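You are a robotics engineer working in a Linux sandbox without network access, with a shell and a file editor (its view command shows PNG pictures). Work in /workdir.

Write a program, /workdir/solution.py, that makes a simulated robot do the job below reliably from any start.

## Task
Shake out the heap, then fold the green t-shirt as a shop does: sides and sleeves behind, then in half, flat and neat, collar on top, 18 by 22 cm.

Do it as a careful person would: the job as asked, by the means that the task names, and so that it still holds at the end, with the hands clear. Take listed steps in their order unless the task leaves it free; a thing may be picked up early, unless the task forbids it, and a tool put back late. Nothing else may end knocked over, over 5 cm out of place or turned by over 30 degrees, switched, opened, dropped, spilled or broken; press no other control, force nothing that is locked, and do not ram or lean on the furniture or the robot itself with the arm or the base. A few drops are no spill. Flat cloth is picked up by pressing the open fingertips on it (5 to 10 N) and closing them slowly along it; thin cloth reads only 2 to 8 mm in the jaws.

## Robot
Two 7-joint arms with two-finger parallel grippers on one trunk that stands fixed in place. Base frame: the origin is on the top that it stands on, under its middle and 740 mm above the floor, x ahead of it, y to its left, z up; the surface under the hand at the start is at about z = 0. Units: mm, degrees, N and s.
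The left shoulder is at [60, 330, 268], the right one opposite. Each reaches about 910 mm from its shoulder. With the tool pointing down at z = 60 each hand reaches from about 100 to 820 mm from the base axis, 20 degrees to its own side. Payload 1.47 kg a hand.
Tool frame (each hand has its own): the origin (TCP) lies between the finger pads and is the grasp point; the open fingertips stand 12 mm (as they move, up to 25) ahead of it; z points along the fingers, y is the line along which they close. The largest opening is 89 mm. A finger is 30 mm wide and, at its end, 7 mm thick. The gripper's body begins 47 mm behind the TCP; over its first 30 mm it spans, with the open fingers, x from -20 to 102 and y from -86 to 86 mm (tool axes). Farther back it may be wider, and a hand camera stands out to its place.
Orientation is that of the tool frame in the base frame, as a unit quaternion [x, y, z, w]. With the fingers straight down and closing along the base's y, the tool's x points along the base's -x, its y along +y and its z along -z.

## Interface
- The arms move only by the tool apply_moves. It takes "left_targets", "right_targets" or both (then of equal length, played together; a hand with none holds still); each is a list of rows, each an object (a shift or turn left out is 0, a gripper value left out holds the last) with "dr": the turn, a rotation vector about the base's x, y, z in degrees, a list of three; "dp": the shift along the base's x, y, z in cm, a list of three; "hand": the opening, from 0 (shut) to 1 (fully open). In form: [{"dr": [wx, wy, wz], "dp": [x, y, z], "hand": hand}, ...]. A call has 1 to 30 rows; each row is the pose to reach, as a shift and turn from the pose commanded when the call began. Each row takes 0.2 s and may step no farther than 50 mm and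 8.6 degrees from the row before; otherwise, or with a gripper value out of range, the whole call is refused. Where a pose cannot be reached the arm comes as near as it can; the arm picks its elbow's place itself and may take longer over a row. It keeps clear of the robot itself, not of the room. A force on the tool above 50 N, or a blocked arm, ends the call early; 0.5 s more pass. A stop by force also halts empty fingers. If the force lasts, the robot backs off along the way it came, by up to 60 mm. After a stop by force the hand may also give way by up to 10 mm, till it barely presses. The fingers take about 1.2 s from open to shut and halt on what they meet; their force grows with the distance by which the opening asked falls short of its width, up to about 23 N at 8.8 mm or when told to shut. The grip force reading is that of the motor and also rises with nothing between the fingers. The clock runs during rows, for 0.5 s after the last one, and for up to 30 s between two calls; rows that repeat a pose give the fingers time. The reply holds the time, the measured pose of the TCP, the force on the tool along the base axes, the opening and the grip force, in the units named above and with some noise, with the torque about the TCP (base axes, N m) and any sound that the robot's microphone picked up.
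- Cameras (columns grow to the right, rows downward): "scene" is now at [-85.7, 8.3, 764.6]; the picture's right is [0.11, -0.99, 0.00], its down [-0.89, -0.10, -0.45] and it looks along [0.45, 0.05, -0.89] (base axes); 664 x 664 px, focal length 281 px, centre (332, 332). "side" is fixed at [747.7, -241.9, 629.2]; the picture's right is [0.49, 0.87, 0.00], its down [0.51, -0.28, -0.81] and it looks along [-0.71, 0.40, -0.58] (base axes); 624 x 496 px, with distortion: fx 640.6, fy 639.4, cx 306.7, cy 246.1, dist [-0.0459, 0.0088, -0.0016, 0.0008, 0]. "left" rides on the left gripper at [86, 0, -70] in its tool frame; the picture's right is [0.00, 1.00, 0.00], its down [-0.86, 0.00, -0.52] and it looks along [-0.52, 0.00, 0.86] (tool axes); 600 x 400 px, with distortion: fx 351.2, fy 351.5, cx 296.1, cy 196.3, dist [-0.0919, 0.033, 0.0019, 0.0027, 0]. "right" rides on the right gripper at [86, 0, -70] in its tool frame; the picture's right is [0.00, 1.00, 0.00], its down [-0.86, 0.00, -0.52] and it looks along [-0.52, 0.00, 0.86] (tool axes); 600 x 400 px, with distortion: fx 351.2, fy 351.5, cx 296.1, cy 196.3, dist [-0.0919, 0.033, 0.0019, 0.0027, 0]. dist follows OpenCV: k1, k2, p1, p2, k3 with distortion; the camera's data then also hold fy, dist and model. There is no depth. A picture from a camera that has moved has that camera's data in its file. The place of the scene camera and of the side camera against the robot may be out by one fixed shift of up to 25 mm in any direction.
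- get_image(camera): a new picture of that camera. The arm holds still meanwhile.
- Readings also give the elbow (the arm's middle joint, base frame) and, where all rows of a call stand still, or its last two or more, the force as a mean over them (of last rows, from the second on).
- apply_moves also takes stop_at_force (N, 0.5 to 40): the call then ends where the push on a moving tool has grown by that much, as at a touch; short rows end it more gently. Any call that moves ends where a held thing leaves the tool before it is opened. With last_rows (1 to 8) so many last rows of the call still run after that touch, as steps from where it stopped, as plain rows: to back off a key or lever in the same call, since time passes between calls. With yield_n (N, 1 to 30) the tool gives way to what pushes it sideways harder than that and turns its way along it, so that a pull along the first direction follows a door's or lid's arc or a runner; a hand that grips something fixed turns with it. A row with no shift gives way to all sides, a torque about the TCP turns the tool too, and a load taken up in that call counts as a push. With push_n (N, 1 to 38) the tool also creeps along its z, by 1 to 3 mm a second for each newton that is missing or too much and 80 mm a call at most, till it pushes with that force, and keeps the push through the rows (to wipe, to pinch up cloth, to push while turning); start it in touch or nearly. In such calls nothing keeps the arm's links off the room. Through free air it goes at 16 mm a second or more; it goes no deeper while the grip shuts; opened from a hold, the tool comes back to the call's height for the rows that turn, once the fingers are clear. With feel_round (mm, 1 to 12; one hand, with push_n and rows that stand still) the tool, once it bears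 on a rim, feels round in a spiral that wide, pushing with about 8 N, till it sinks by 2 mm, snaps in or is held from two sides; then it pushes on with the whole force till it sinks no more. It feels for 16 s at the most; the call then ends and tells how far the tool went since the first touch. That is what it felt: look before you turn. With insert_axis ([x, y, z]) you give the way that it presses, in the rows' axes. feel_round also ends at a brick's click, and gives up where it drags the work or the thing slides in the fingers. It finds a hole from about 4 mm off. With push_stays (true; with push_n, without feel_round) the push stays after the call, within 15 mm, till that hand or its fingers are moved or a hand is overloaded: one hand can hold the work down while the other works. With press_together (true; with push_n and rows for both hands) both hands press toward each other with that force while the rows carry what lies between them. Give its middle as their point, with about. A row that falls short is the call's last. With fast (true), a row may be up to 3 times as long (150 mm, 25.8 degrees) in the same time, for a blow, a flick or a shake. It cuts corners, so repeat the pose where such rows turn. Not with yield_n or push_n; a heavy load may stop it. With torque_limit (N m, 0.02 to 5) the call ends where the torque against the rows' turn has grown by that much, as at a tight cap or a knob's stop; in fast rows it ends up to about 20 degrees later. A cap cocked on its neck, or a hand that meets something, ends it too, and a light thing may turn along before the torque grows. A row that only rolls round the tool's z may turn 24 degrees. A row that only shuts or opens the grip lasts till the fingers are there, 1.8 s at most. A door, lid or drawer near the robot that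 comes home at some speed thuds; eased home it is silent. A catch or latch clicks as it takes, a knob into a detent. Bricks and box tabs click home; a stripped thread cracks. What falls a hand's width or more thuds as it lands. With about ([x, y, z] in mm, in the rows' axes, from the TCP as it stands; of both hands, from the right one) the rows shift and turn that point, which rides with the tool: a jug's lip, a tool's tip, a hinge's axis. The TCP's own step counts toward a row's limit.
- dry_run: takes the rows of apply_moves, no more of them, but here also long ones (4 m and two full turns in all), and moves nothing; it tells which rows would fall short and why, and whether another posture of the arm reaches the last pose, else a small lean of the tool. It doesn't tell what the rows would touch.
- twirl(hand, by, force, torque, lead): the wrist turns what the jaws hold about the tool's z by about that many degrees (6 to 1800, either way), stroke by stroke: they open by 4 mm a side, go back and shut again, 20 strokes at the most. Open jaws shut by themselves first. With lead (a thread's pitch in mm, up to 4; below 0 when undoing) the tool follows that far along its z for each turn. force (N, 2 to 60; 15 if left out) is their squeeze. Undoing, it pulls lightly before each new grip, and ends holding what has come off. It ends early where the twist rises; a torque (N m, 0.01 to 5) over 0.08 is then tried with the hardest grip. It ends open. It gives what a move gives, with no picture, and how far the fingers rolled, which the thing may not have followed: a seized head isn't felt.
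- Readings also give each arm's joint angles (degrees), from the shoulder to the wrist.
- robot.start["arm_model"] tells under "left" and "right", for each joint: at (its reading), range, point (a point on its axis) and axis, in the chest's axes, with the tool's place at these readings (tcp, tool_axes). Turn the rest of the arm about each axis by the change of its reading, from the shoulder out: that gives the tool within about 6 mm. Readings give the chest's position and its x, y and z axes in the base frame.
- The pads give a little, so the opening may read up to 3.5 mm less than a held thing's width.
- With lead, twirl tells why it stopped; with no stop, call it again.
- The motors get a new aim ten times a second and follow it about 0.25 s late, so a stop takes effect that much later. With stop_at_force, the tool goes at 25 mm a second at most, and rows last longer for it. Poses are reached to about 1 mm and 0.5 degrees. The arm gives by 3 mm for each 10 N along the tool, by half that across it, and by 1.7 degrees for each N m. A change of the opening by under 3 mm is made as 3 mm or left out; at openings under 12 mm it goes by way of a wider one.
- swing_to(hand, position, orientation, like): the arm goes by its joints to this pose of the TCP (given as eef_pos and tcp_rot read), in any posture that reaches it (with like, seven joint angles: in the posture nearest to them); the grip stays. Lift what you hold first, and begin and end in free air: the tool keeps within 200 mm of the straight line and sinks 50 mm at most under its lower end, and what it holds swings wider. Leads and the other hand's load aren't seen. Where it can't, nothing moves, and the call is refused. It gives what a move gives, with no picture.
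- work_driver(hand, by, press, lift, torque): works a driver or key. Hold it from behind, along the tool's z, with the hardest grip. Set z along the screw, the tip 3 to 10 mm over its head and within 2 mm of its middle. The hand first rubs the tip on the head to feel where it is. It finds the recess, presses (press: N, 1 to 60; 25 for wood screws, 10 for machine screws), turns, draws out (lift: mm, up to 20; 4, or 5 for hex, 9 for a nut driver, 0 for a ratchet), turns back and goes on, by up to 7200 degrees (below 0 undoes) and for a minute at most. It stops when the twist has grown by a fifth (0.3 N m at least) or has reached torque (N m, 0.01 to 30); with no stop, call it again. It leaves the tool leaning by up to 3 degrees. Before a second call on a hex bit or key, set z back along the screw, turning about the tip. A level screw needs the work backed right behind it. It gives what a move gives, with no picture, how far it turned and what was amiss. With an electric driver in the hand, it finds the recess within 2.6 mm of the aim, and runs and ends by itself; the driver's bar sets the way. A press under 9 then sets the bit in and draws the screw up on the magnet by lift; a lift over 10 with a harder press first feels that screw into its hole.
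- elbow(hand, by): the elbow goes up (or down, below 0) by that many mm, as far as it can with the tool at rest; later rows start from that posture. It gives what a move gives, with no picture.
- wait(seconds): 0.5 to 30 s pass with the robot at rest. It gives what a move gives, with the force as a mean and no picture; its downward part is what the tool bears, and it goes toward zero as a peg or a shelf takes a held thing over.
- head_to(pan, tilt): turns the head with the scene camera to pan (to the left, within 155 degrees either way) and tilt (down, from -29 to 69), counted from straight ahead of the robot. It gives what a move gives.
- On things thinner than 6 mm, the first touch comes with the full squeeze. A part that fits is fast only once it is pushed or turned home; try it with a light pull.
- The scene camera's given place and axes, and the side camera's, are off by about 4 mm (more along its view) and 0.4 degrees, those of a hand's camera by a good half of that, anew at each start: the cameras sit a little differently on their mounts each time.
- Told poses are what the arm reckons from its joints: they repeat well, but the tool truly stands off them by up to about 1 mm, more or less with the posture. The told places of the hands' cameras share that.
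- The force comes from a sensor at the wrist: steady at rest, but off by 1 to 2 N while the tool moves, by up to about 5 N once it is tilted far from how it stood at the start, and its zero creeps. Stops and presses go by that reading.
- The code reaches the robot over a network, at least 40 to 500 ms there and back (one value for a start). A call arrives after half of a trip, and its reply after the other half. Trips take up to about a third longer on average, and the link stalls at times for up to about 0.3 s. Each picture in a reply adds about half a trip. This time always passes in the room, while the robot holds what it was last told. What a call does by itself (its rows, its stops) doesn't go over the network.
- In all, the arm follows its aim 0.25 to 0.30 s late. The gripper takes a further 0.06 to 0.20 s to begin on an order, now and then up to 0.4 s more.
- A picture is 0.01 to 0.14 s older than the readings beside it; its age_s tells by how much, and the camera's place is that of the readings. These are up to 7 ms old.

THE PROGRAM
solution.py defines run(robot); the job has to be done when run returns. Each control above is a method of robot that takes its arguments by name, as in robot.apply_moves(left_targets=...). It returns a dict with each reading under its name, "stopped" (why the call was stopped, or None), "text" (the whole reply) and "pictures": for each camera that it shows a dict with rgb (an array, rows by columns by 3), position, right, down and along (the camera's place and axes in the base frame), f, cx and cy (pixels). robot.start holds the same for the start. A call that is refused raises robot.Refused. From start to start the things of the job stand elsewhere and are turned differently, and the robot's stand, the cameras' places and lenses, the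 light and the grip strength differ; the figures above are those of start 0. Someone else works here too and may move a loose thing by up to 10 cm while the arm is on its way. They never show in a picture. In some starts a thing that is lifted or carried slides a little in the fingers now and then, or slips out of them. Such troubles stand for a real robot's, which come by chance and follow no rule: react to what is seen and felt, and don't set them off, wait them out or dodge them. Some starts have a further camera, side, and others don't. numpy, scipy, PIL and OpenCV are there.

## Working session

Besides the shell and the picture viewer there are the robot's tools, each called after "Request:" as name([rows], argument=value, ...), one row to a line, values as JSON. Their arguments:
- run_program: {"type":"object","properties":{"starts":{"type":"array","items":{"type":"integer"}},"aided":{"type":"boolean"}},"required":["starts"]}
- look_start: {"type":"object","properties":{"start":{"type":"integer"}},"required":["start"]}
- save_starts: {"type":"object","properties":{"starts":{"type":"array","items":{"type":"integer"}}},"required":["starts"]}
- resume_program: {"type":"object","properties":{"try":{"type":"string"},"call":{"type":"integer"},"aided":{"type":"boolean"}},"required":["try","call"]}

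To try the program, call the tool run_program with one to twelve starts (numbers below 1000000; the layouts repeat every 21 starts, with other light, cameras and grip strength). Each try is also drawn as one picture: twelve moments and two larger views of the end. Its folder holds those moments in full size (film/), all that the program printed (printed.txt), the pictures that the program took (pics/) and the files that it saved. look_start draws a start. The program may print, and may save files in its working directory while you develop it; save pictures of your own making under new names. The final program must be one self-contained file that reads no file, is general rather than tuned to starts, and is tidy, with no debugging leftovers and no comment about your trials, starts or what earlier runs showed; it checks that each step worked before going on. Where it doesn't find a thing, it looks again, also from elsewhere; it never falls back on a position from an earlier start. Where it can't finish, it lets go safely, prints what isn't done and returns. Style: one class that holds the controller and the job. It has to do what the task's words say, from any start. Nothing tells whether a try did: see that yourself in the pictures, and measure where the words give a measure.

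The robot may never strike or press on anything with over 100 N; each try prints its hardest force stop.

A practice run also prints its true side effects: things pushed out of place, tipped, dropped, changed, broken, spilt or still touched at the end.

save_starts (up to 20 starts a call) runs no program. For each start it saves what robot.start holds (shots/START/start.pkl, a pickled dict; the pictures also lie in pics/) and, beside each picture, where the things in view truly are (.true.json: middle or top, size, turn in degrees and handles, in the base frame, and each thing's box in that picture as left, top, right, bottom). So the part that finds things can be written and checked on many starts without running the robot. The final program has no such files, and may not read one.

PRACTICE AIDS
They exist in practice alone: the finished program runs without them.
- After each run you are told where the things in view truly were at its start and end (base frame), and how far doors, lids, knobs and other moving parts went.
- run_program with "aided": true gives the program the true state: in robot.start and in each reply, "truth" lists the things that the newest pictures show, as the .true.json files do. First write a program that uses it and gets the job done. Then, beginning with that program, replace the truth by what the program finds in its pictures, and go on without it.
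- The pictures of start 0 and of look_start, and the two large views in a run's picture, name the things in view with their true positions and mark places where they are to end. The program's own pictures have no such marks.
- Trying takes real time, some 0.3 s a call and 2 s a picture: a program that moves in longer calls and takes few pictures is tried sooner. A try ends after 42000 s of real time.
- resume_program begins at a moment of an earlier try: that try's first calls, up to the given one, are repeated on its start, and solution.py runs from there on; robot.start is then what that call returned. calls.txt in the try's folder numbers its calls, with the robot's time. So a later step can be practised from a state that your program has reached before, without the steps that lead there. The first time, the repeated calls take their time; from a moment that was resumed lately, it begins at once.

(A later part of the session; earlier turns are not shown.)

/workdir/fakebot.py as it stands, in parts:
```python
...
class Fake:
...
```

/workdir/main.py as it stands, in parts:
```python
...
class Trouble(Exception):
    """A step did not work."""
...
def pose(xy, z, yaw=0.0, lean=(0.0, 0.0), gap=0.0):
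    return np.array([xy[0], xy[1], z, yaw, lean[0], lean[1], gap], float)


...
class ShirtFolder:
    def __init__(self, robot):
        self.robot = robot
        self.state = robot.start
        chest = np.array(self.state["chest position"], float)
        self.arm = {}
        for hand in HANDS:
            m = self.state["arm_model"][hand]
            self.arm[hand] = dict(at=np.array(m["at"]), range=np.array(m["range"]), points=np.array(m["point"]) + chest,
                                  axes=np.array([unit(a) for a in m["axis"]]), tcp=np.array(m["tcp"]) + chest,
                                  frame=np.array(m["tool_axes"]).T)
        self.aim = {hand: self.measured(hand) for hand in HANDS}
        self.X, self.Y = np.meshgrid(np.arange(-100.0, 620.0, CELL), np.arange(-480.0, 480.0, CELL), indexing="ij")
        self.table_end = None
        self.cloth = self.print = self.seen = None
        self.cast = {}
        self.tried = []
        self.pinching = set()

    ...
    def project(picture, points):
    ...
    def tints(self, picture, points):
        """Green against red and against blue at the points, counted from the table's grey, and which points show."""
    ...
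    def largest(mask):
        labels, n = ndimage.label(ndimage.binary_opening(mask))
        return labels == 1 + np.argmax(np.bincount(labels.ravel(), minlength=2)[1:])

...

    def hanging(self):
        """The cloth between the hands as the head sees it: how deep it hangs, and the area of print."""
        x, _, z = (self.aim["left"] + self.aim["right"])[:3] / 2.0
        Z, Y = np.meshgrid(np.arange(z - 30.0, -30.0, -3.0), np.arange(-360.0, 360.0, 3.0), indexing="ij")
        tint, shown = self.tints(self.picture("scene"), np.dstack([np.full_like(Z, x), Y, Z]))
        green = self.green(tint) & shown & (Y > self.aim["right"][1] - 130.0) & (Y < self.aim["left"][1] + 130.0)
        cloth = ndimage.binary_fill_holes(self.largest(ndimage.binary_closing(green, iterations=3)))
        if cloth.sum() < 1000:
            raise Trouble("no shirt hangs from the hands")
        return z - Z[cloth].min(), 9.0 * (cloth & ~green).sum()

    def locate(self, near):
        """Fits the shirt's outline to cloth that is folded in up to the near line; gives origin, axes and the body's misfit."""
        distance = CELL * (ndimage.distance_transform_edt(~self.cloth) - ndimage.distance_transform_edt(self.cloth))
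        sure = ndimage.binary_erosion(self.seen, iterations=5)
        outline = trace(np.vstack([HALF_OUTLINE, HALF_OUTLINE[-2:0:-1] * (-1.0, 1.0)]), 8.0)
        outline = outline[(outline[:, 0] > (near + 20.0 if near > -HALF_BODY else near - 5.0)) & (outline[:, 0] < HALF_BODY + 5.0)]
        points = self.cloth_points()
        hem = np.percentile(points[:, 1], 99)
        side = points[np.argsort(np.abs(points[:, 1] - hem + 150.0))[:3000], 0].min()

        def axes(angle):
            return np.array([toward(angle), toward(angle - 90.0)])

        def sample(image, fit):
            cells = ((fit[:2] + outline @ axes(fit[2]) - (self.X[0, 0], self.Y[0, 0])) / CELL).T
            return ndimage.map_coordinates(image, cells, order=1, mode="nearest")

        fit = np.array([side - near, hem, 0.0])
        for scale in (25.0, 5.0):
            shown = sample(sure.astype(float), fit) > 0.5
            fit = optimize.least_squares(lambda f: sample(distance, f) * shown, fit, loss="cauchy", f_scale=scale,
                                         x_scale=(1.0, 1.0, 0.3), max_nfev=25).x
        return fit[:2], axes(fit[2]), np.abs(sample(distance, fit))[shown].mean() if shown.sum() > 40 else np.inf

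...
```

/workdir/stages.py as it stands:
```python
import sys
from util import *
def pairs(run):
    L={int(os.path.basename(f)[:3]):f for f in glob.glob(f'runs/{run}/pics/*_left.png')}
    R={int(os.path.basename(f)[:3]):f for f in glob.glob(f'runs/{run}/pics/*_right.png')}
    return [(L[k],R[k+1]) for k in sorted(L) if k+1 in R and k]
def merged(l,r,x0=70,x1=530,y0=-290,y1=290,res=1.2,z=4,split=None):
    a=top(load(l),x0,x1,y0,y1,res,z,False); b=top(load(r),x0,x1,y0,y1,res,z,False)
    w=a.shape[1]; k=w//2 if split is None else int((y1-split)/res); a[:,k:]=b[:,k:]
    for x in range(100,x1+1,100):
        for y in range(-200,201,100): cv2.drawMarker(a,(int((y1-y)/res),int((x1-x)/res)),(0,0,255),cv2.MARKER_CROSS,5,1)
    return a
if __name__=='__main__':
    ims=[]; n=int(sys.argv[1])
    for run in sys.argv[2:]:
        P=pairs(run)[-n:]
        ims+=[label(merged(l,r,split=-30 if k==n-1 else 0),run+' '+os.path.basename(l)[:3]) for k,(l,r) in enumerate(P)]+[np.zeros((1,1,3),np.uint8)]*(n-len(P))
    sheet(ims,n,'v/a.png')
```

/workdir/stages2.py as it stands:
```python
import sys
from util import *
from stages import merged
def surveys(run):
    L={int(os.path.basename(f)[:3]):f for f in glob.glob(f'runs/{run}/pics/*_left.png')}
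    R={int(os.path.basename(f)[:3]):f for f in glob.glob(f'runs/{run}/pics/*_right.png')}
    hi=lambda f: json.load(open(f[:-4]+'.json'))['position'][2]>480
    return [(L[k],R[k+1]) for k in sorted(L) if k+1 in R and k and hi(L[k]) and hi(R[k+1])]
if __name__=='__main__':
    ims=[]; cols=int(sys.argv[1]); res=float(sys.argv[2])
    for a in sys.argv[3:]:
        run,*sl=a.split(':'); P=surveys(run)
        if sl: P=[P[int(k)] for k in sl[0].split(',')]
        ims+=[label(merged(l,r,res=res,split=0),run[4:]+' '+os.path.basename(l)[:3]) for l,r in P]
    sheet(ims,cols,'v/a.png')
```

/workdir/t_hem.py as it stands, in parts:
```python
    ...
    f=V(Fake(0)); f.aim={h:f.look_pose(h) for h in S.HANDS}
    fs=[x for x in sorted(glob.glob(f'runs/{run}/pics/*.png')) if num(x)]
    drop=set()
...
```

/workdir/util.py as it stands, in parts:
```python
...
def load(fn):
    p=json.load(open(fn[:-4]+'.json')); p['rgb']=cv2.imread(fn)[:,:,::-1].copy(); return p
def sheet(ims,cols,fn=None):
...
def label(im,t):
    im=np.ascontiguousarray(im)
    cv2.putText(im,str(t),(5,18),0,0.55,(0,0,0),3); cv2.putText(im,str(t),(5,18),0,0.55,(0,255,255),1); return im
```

View /workdir/v/s303.png

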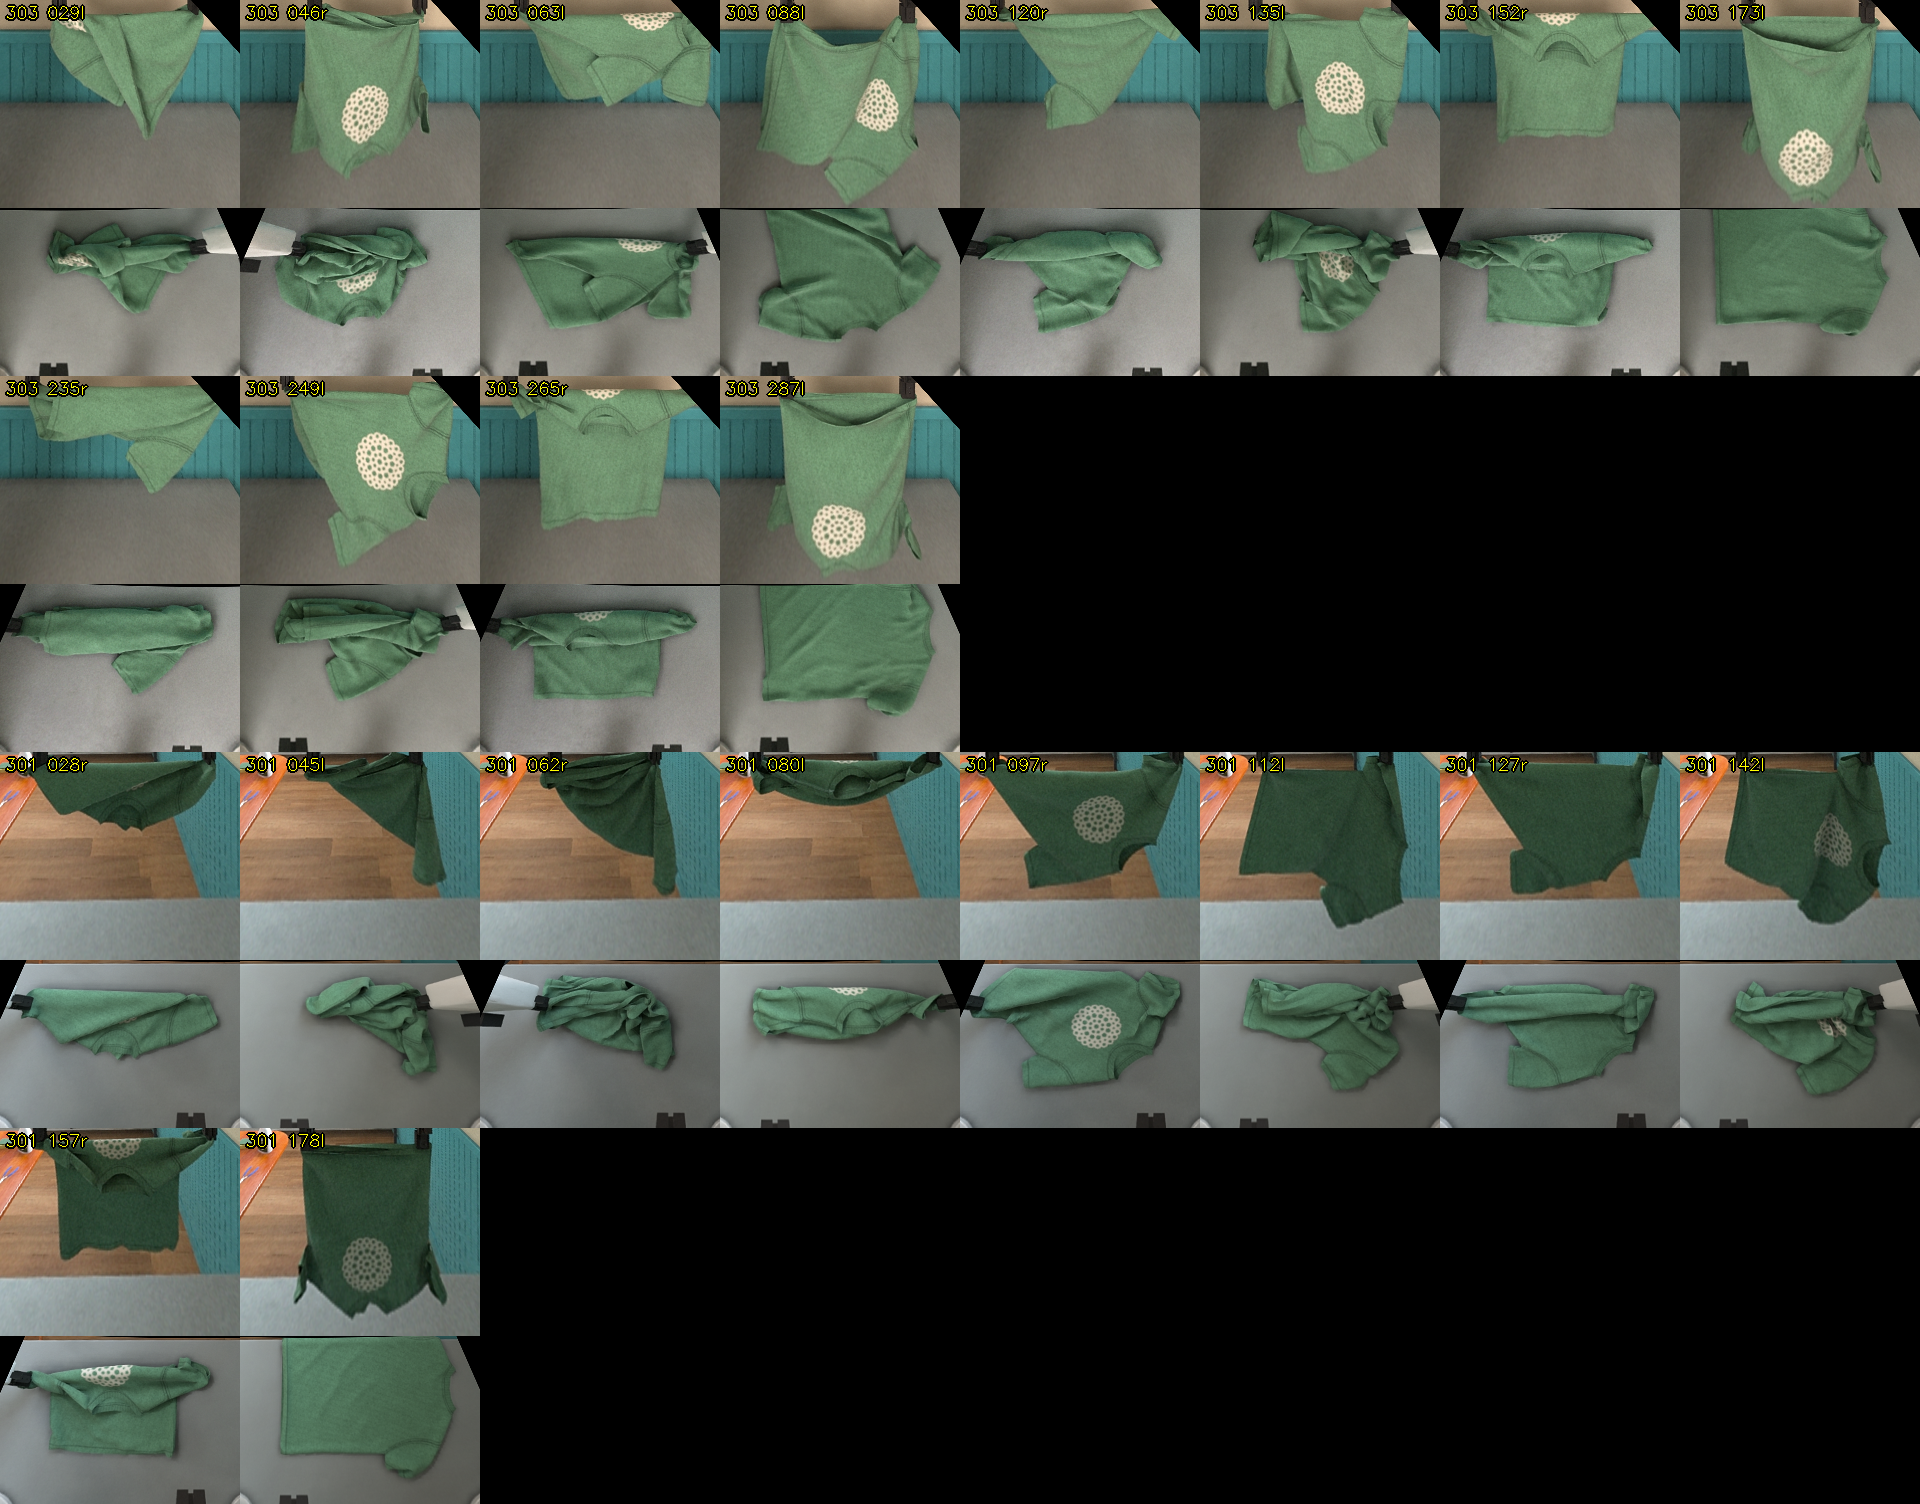

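View /workdir/v/t303.png

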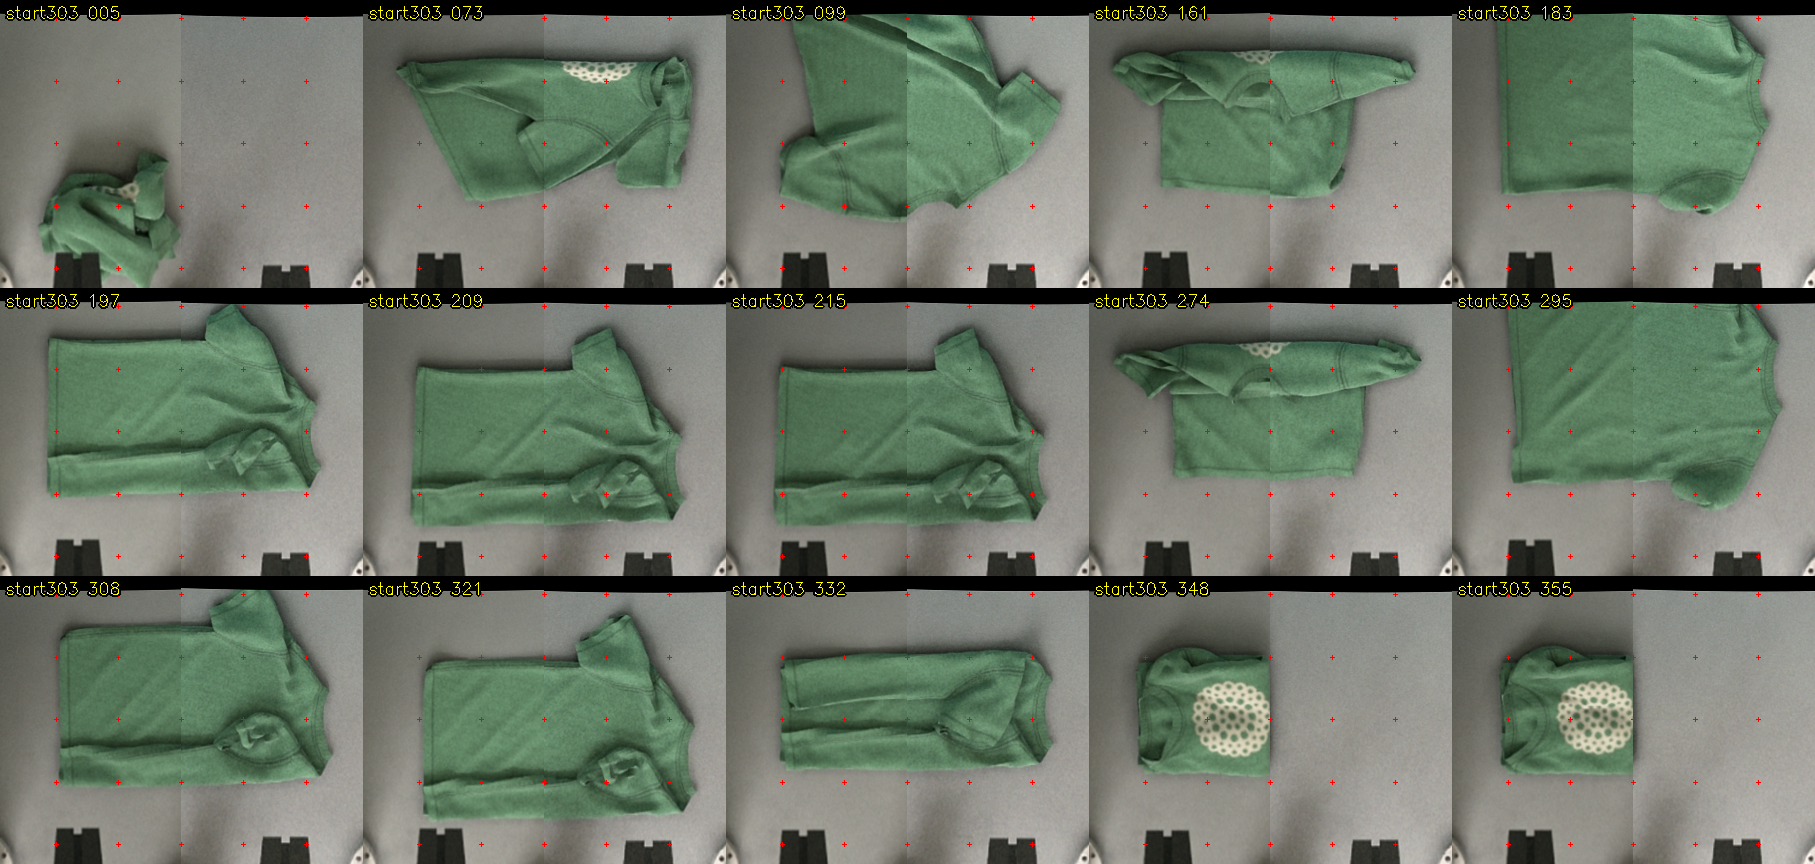

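```bash
cd /workdir && python stages2.py 6 1.8 015_start298:-6,-5,-4,-3,-2,-1 015_start301:-6,-5,-4,-3,-2,-1 015_start307:-6,-5,-4,-3,-2,-1 015_start309:-6,-5,-4,-3,-2,-1 015_start313:-6,-5,-4,-3,-2,-1; cat hmap.py
```

```text
import sys
from util import *
from scipy import ndimage
def hmap(l,r,x0=190,x1=460,y0=-20,y1=270,res=1.5):
    L,R=load(l),load(r); zs=np.arange(0,60,1.5); cost=[]
    def norm(p,z):
        g=np.log(top(p,x0,x1,y0,y1,res,z,False).astype(np.float32).mean(2)+10); g=cv2.GaussianBlur(g,(0,0),.8); return g-cv2.GaussianBlur(g,(0,0),6)
    for z in zs:
        a,b=norm(L,z),norm(R,z); B=lambda v:cv2.GaussianBlur(v,(0,0),5)
        cost.append(1-B(a*b)/np.sqrt(B(a*a)*B(b*b)+1e-9))
    cost=np.array(cost,np.float32); tot=np.zeros_like(cost); pen=np.minimum(.03*np.abs(zs[:,None]-zs[None])/1.5,1.2).astype(np.float32)
    for ax in (1,2):
        for d in (1,-1):
            c=np.moveaxis(cost,ax,0)[::d]; o=np.empty_like(c); o[0]=c[0]
                m=(o[i-1][None]+pen[:,:,None]).min(1); o[i]=c[i]*.3+m-m.min(0)
            tot+=np.moveaxis(o[::d],0,ax)
    H=zs[tot.argmin(0)]; im=top(L,x0,x1,y0,y1,res,18,False)
    return H,im
if __name__=='__main__':
    ims=[]
    for a in sys.argv[1:]:
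        run,n=a.split(':'); n=int(n); H,im=hmap(f'runs/{run}/pics/{n:03d}_left.png',f'runs/{run}/pics/{n+1:03d}_right.png')
        c=cv2.applyColorMap((H*255/50).clip(0,255).astype(np.uint8),cv2.COLORMAP_JET); c=cv2.resize(c,None,fx=2,fy=2); im=cv2.resize(im,None,fx=2,fy=2)
        for i in range(15,H.shape[0],20):
            for j in range(10,H.shape[1],20): cv2.putText(c,'%d'%H[i,j],(2*j-8,2*i+4),0,.38,(255,255,255) if H[i,j]<12 else (0,0,0),1)
        ims.append(np.vstack([label(im,a[4:]),c]))
    sheet(ims,4,'v/a.png')
```

View /workdir/v/a.png

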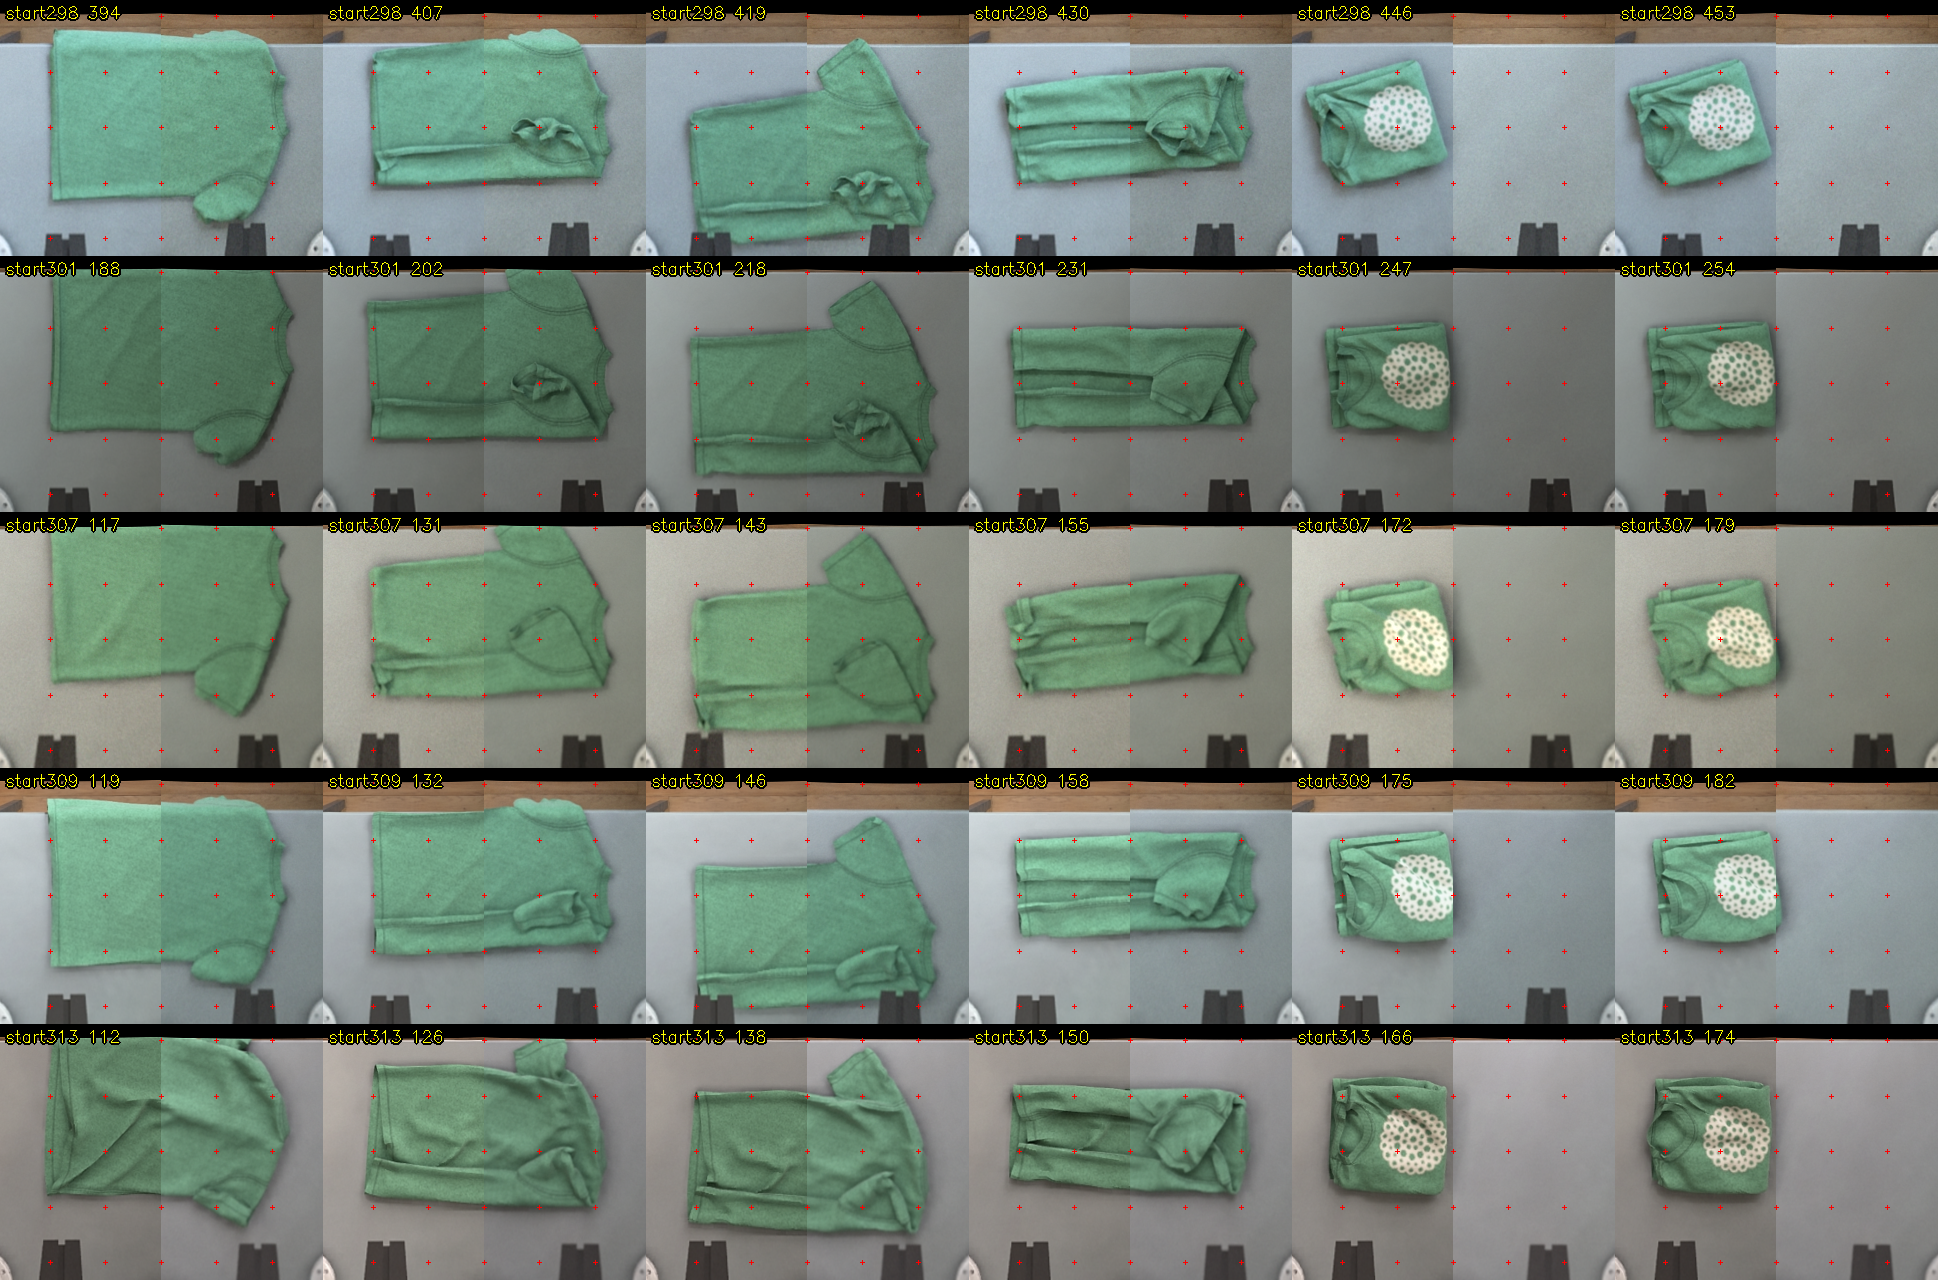

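```bash
cd /workdir && sed -i 's/sheet(ims,4,/sheet(ims,min(len(ims),6),/' hmap.py && python hmap.py 015_start298:453 015_start301:254 015_start303:355 015_start307:179 015_start309:182 015_start313:174
```

```text
(no output)
```

View /workdir/v/a.png

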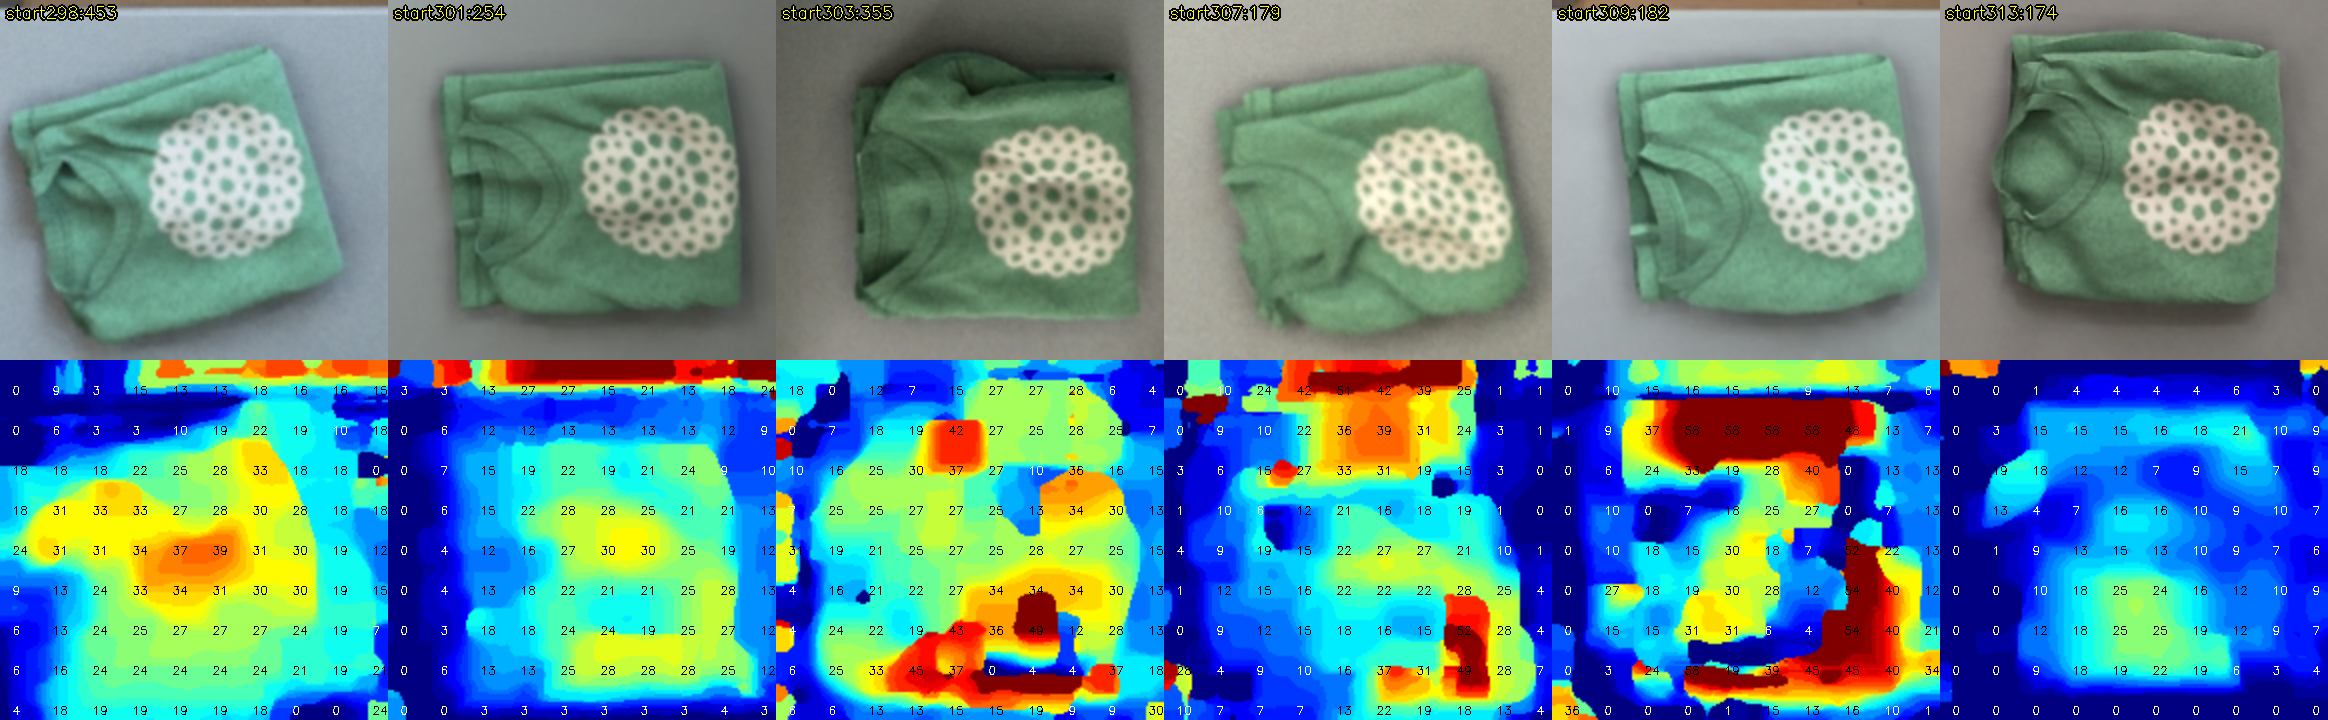

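```bash
cd /workdir && cp main.py main_015.py && python - <<'E'
s=open('main.py').read()
old=s[s.index('    def hanging(self):'):s.index('    def locate(self, near):')]
new='''    def hanging(self):
        """The cloth between the hands as the head sees it: how deep it hangs, and the area of print.

        What is clearly bluer than the cloth just under the hands belongs to the room behind it.
        """
        x, _, z = (self.aim["left"] + self.aim["right"])[:3] / 2.0
        Z, Y = np.meshgrid(np.arange(z - 30.0, -30.0, -3.0), np.arange(-360.0, 360.0, 3.0), indexing="ij")
        tint, shown = self.tints(self.picture("scene"), np.dstack([np.full_like(Z, x), Y, Z]))
        green = self.green(tint) & shown & (Y > self.aim["right"][1] - 130.0) & (Y < self.aim["left"][1] + 130.0)
        held = green & (Z > z - 160.0) & (np.abs(Y) < 110.0)
        if held.sum() < 300:
            raise Trouble("no shirt hangs from the hands")
        hue = np.degrees(np.arctan2(tint[..., 1], tint[..., 0]))
        green = ndimage.binary_opening(green & (hue > np.median(hue[held]) - 12.0))
        cloth = ndimage.binary_fill_holes(self.largest(ndimage.binary_closing(green, iterations=3)))
        return z - Z[cloth].min(), 9.0 * (cloth & ~green).sum()

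'''
open('main.py','w').write(s.replace(old,new))
E
cp main.py solution.py
cat > t_hang2.py <<'E'
import sys
from util import *
import solution as S, main_015 as O
from fakebot import Fake
def mk(M):
    class V(M.ShirtFolder):
        def picture(s,c): return dict(load(s.file),name=c)
    f=V(Fake(0)); f.aim={'left':S.pose((385,200),490),'right':S.pose((385,-200),490)}; return f
n=0; pr=[]
for run in sorted(os.listdir('runs')):
    if int(run[:3])<8: continue
    a,b=mk(O),mk(S)
    for fn in sorted(glob.glob(f'runs/{run}/pics/*_scene.png'))[1:]:
        out=[]
        for f,M in ((a,O),(b,S)):
            f.file=fn
            try: out.append(f.hanging())
            except M.Trouble: out.append((0,0))
        n+=1; pr.append(out[1][1])
        if abs(out[0][0]-out[1][0])>7 or (out[0][1]>3500)!=(out[1][1]>3500) or abs(out[0][1]-out[1][1])>900: print(run,os.path.basename(fn)[:3],np.round(out).astype(int).tolist())
print(n); print(np.histogram(pr,[0,500,1000,2000,3000,3500,4000,5000,7000,9000,20000]))
E
python t_hang2.py
```

```text
008_start14 016 [[495, 2151], [495, 531]]
008_start3 016 [[450, 189], [450, 1197]]
009_start106 292 [[507, 13113], [507, 14184]]
009_start107 078 [[363, 4032], [363, 135]]
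009_start112 177 [[297, 2304], [297, 558]]
012_start120 029 [[282, 1584], [282, 99]]
013_start130 047 [[201, 2259], [201, 81]]
013_start130 186 [[300, 1305], [300, 54]]
013_start167 063 [[381, 9900], [381, 216]]
013_start167 217 [[360, 10413], [360, 11322]]
014_start211 073 [[414, 1926], [414, 774]]
014_start211 091 [[390, 1341], [390, 171]]
014_start211 146 [[240, 7794], [240, 135]]
014_start211 178 [[363, 2214], [363, 234]]
014_start221 029 [[195, 1359], [195, 387]]
014_start227 029 [[249, 4815], [249, 126]]
014_start227 097 [[345, 9873], [345, 10791]]
014_start227 128 [[411, 7893], [411, 234]]
015_start298 064 [[408, 16065], [366, 13113]]
015_start298 082 [[408, 4752], [303, 747]]
015_start298 098 [[435, 3186], [435, 1098]]
015_start298 113 [[408, 3240], [303, 18]]
015_start298 128 [[405, 3672], [288, 27]]
015_start298 143 [[408, 10026], [348, 261]]
015_start298 158 [[408, 4293], [237, 189]]
015_start298 172 [[408, 3555], [240, 54]]
015_start298 186 [[408, 3438], [270, 594]]
015_start298 200 [[408, 3213], [204, 45]]
015_start298 235 [[453, 4032], [450, 72]]
015_start298 258 [[438, 4140], [438, 144]]
015_start298 286 [[408, 3105], [312, 9]]
015_start298 299 [[408, 3366], [330, 36]]
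015_start298 312 [[408, 3105], [333, 45]]
015_start298 325 [[408, 3843], [306, 36]]
015_start298 339 [[408, 3231], [312, 18396]]
015_start298 352 [[408, 3987], [357, 972]]
015_start298 365 [[408, 4320], [381, 198]]
015_start298 385 [[504, 17064], [495, 15417]]
015_start301 157 [[294, 27], [294, 2313]]
015_start309 064 [[324, 1089], [324, 144]]
262
(array([180,  13,   8,   3,   2,   0,   3,   2,   9,  42]), array([    0,   500,  1000,  2000,  3000,  3500,  4000,  5000,  7000,
        9000, 20000]))
```

```bash
cd /workdir && python - <<'E'
s=open('main.py').read()
old=s[s.index('        held = green & (Z > z - 160.0)'):s.index('    def locate(self, near):')]
new='''        held = green & (Z > z - 160.0) & (np.abs(Y) < 110.0)
        if held.sum() < 300:
            raise Trouble("no shirt hangs from the hands")
        hue = np.degrees(np.arctan2(tint[..., 1], tint[..., 0]))
        cloth = self.largest(ndimage.binary_closing(ndimage.binary_opening(green & (hue > np.median(hue[held]) - 12.0)), iterations=2))
        framed = np.abs(Y) < 110.0
        for axis in (0, 1):
            count = np.cumsum(cloth, axis=axis)
            framed &= (count > 0) & (count < count.max(axis=axis, keepdims=True))
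        return z - Z[cloth].min(), 9.0 * (framed & ~green).sum()

'''
open('main.py','w').write(s.replace(old,new))
E
cp main.py solution.py
cat > t_hang3.py <<'E'
import sys
from util import *
import solution as S, main_015 as O
from fakebot import Fake
def mk(M):
    class V(M.ShirtFolder):
        def picture(s,c): return dict(load(s.file),name=c)
    f=V(Fake(0)); f.aim={'left':S.pose((385,200),490),'right':S.pose((385,-200),490)}; return f
ims=[]
Z,Y=np.meshgrid(np.arange(460.,-60.,-3.),np.arange(260.,-260.,-3.),indexing='ij'); P=np.dstack([np.full_like(Z,380),Y,Z])
for run in sorted(os.listdir('runs')):
    if int(run[:3])<8: continue
    a,b=mk(O),mk(S); allf=sorted(glob.glob(f'runs/{run}/pics/*.png'))
    for fn in sorted(glob.glob(f'runs/{run}/pics/*_scene.png'))[1:]:
        k=allf.index(fn); prev=allf[k-1]
        hem=not prev.endswith('scene.png') and json.load(open(prev[:-4]+'.json'))['position'][2]<300
        out=[]
        for f,M in ((a,O),(b,S)):
            f.file=fn
            if hem: f.aim={'left':S.pose((380,141),470),'right':S.pose((380,-141),470)}
            else: f.aim={'left':S.pose((385,200),490),'right':S.pose((385,-200),490)}
            try: out.append(f.hanging())
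            except M.Trouble: out.append((0,0))
        if abs(out[0][0]-out[1][0])>7: print(run,os.path.basename(fn)[:3],np.round(out).astype(int).tolist())
        if hem:
            p=load(fn); im=cv2.remap(np.ascontiguousarray(p['rgb'][:,:,::-1]),*b.project(p,P),cv2.INTER_CUBIC)
            ims.append(label(im,'%s %d %d'%(run[9:],out[0][1],out[1][1])))
sheet(ims,9,'v/a.png')
E
python t_hang3.py
```

```text
015_start298 064 [[408, 16065], [366, 12474]]
015_start298 082 [[408, 4752], [303, 18]]
015_start298 113 [[408, 3240], [303, 0]]
015_start298 128 [[405, 3672], [288, 0]]
015_start298 143 [[408, 10026], [348, 3285]]
015_start298 158 [[408, 4293], [237, 0]]
015_start298 172 [[408, 3555], [240, 0]]
015_start298 186 [[408, 3438], [270, 63]]
015_start298 200 [[408, 3213], [204, 0]]
015_start298 286 [[408, 3105], [312, 0]]
015_start298 299 [[408, 3366], [330, 0]]
015_start298 312 [[408, 3105], [333, 9]]
015_start298 325 [[408, 3843], [306, 18]]
015_start298 339 [[408, 3231], [312, 333]]
015_start298 352 [[408, 3987], [357, 288]]
015_start298 365 [[408, 4320], [381, 72]]
015_start298 385 [[474, 16506], [465, 13086]]
```

View /workdir/v/a.png

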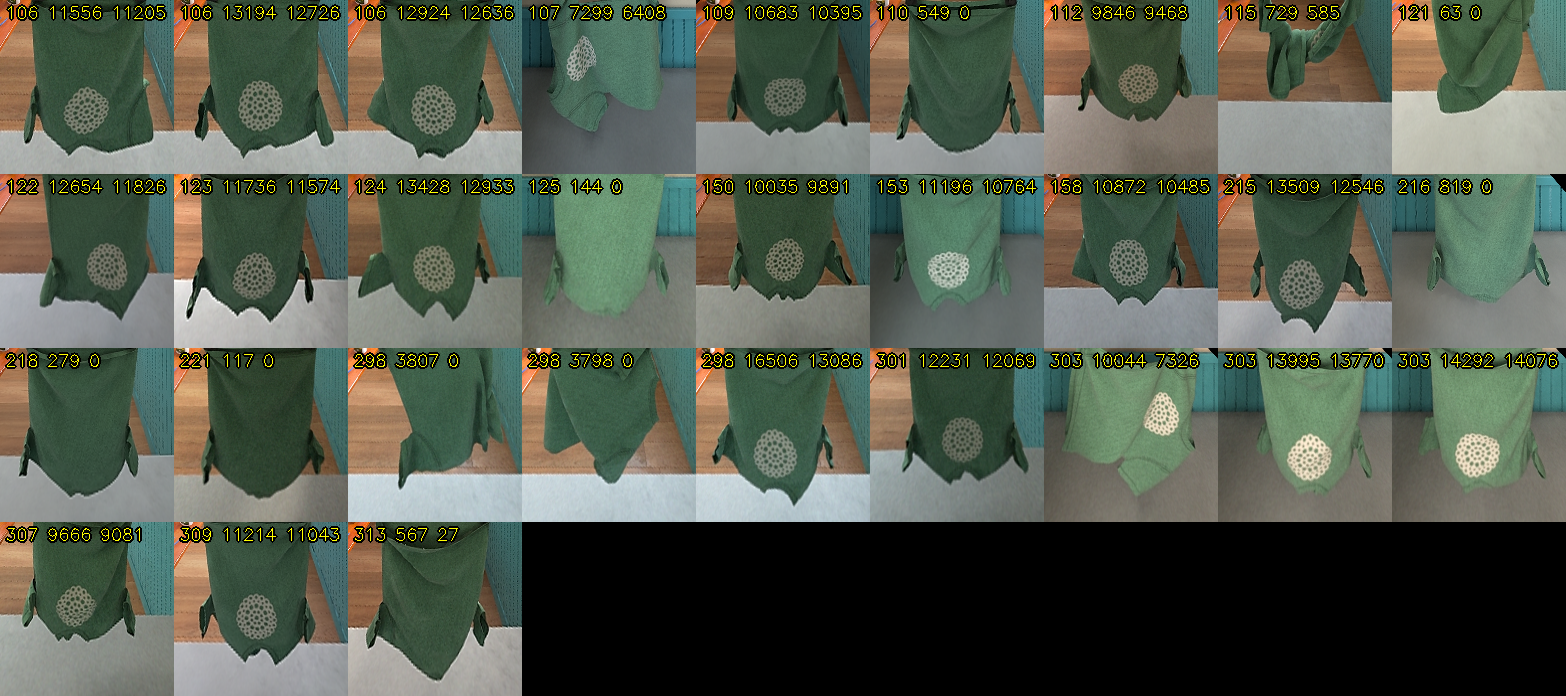

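```bash
cd /workdir && python hmap.py 015_start298:446 015_start298:453 015_start301:247 015_start301:254 015_start313:166 015_start313:174
```

```text
(no output)
```

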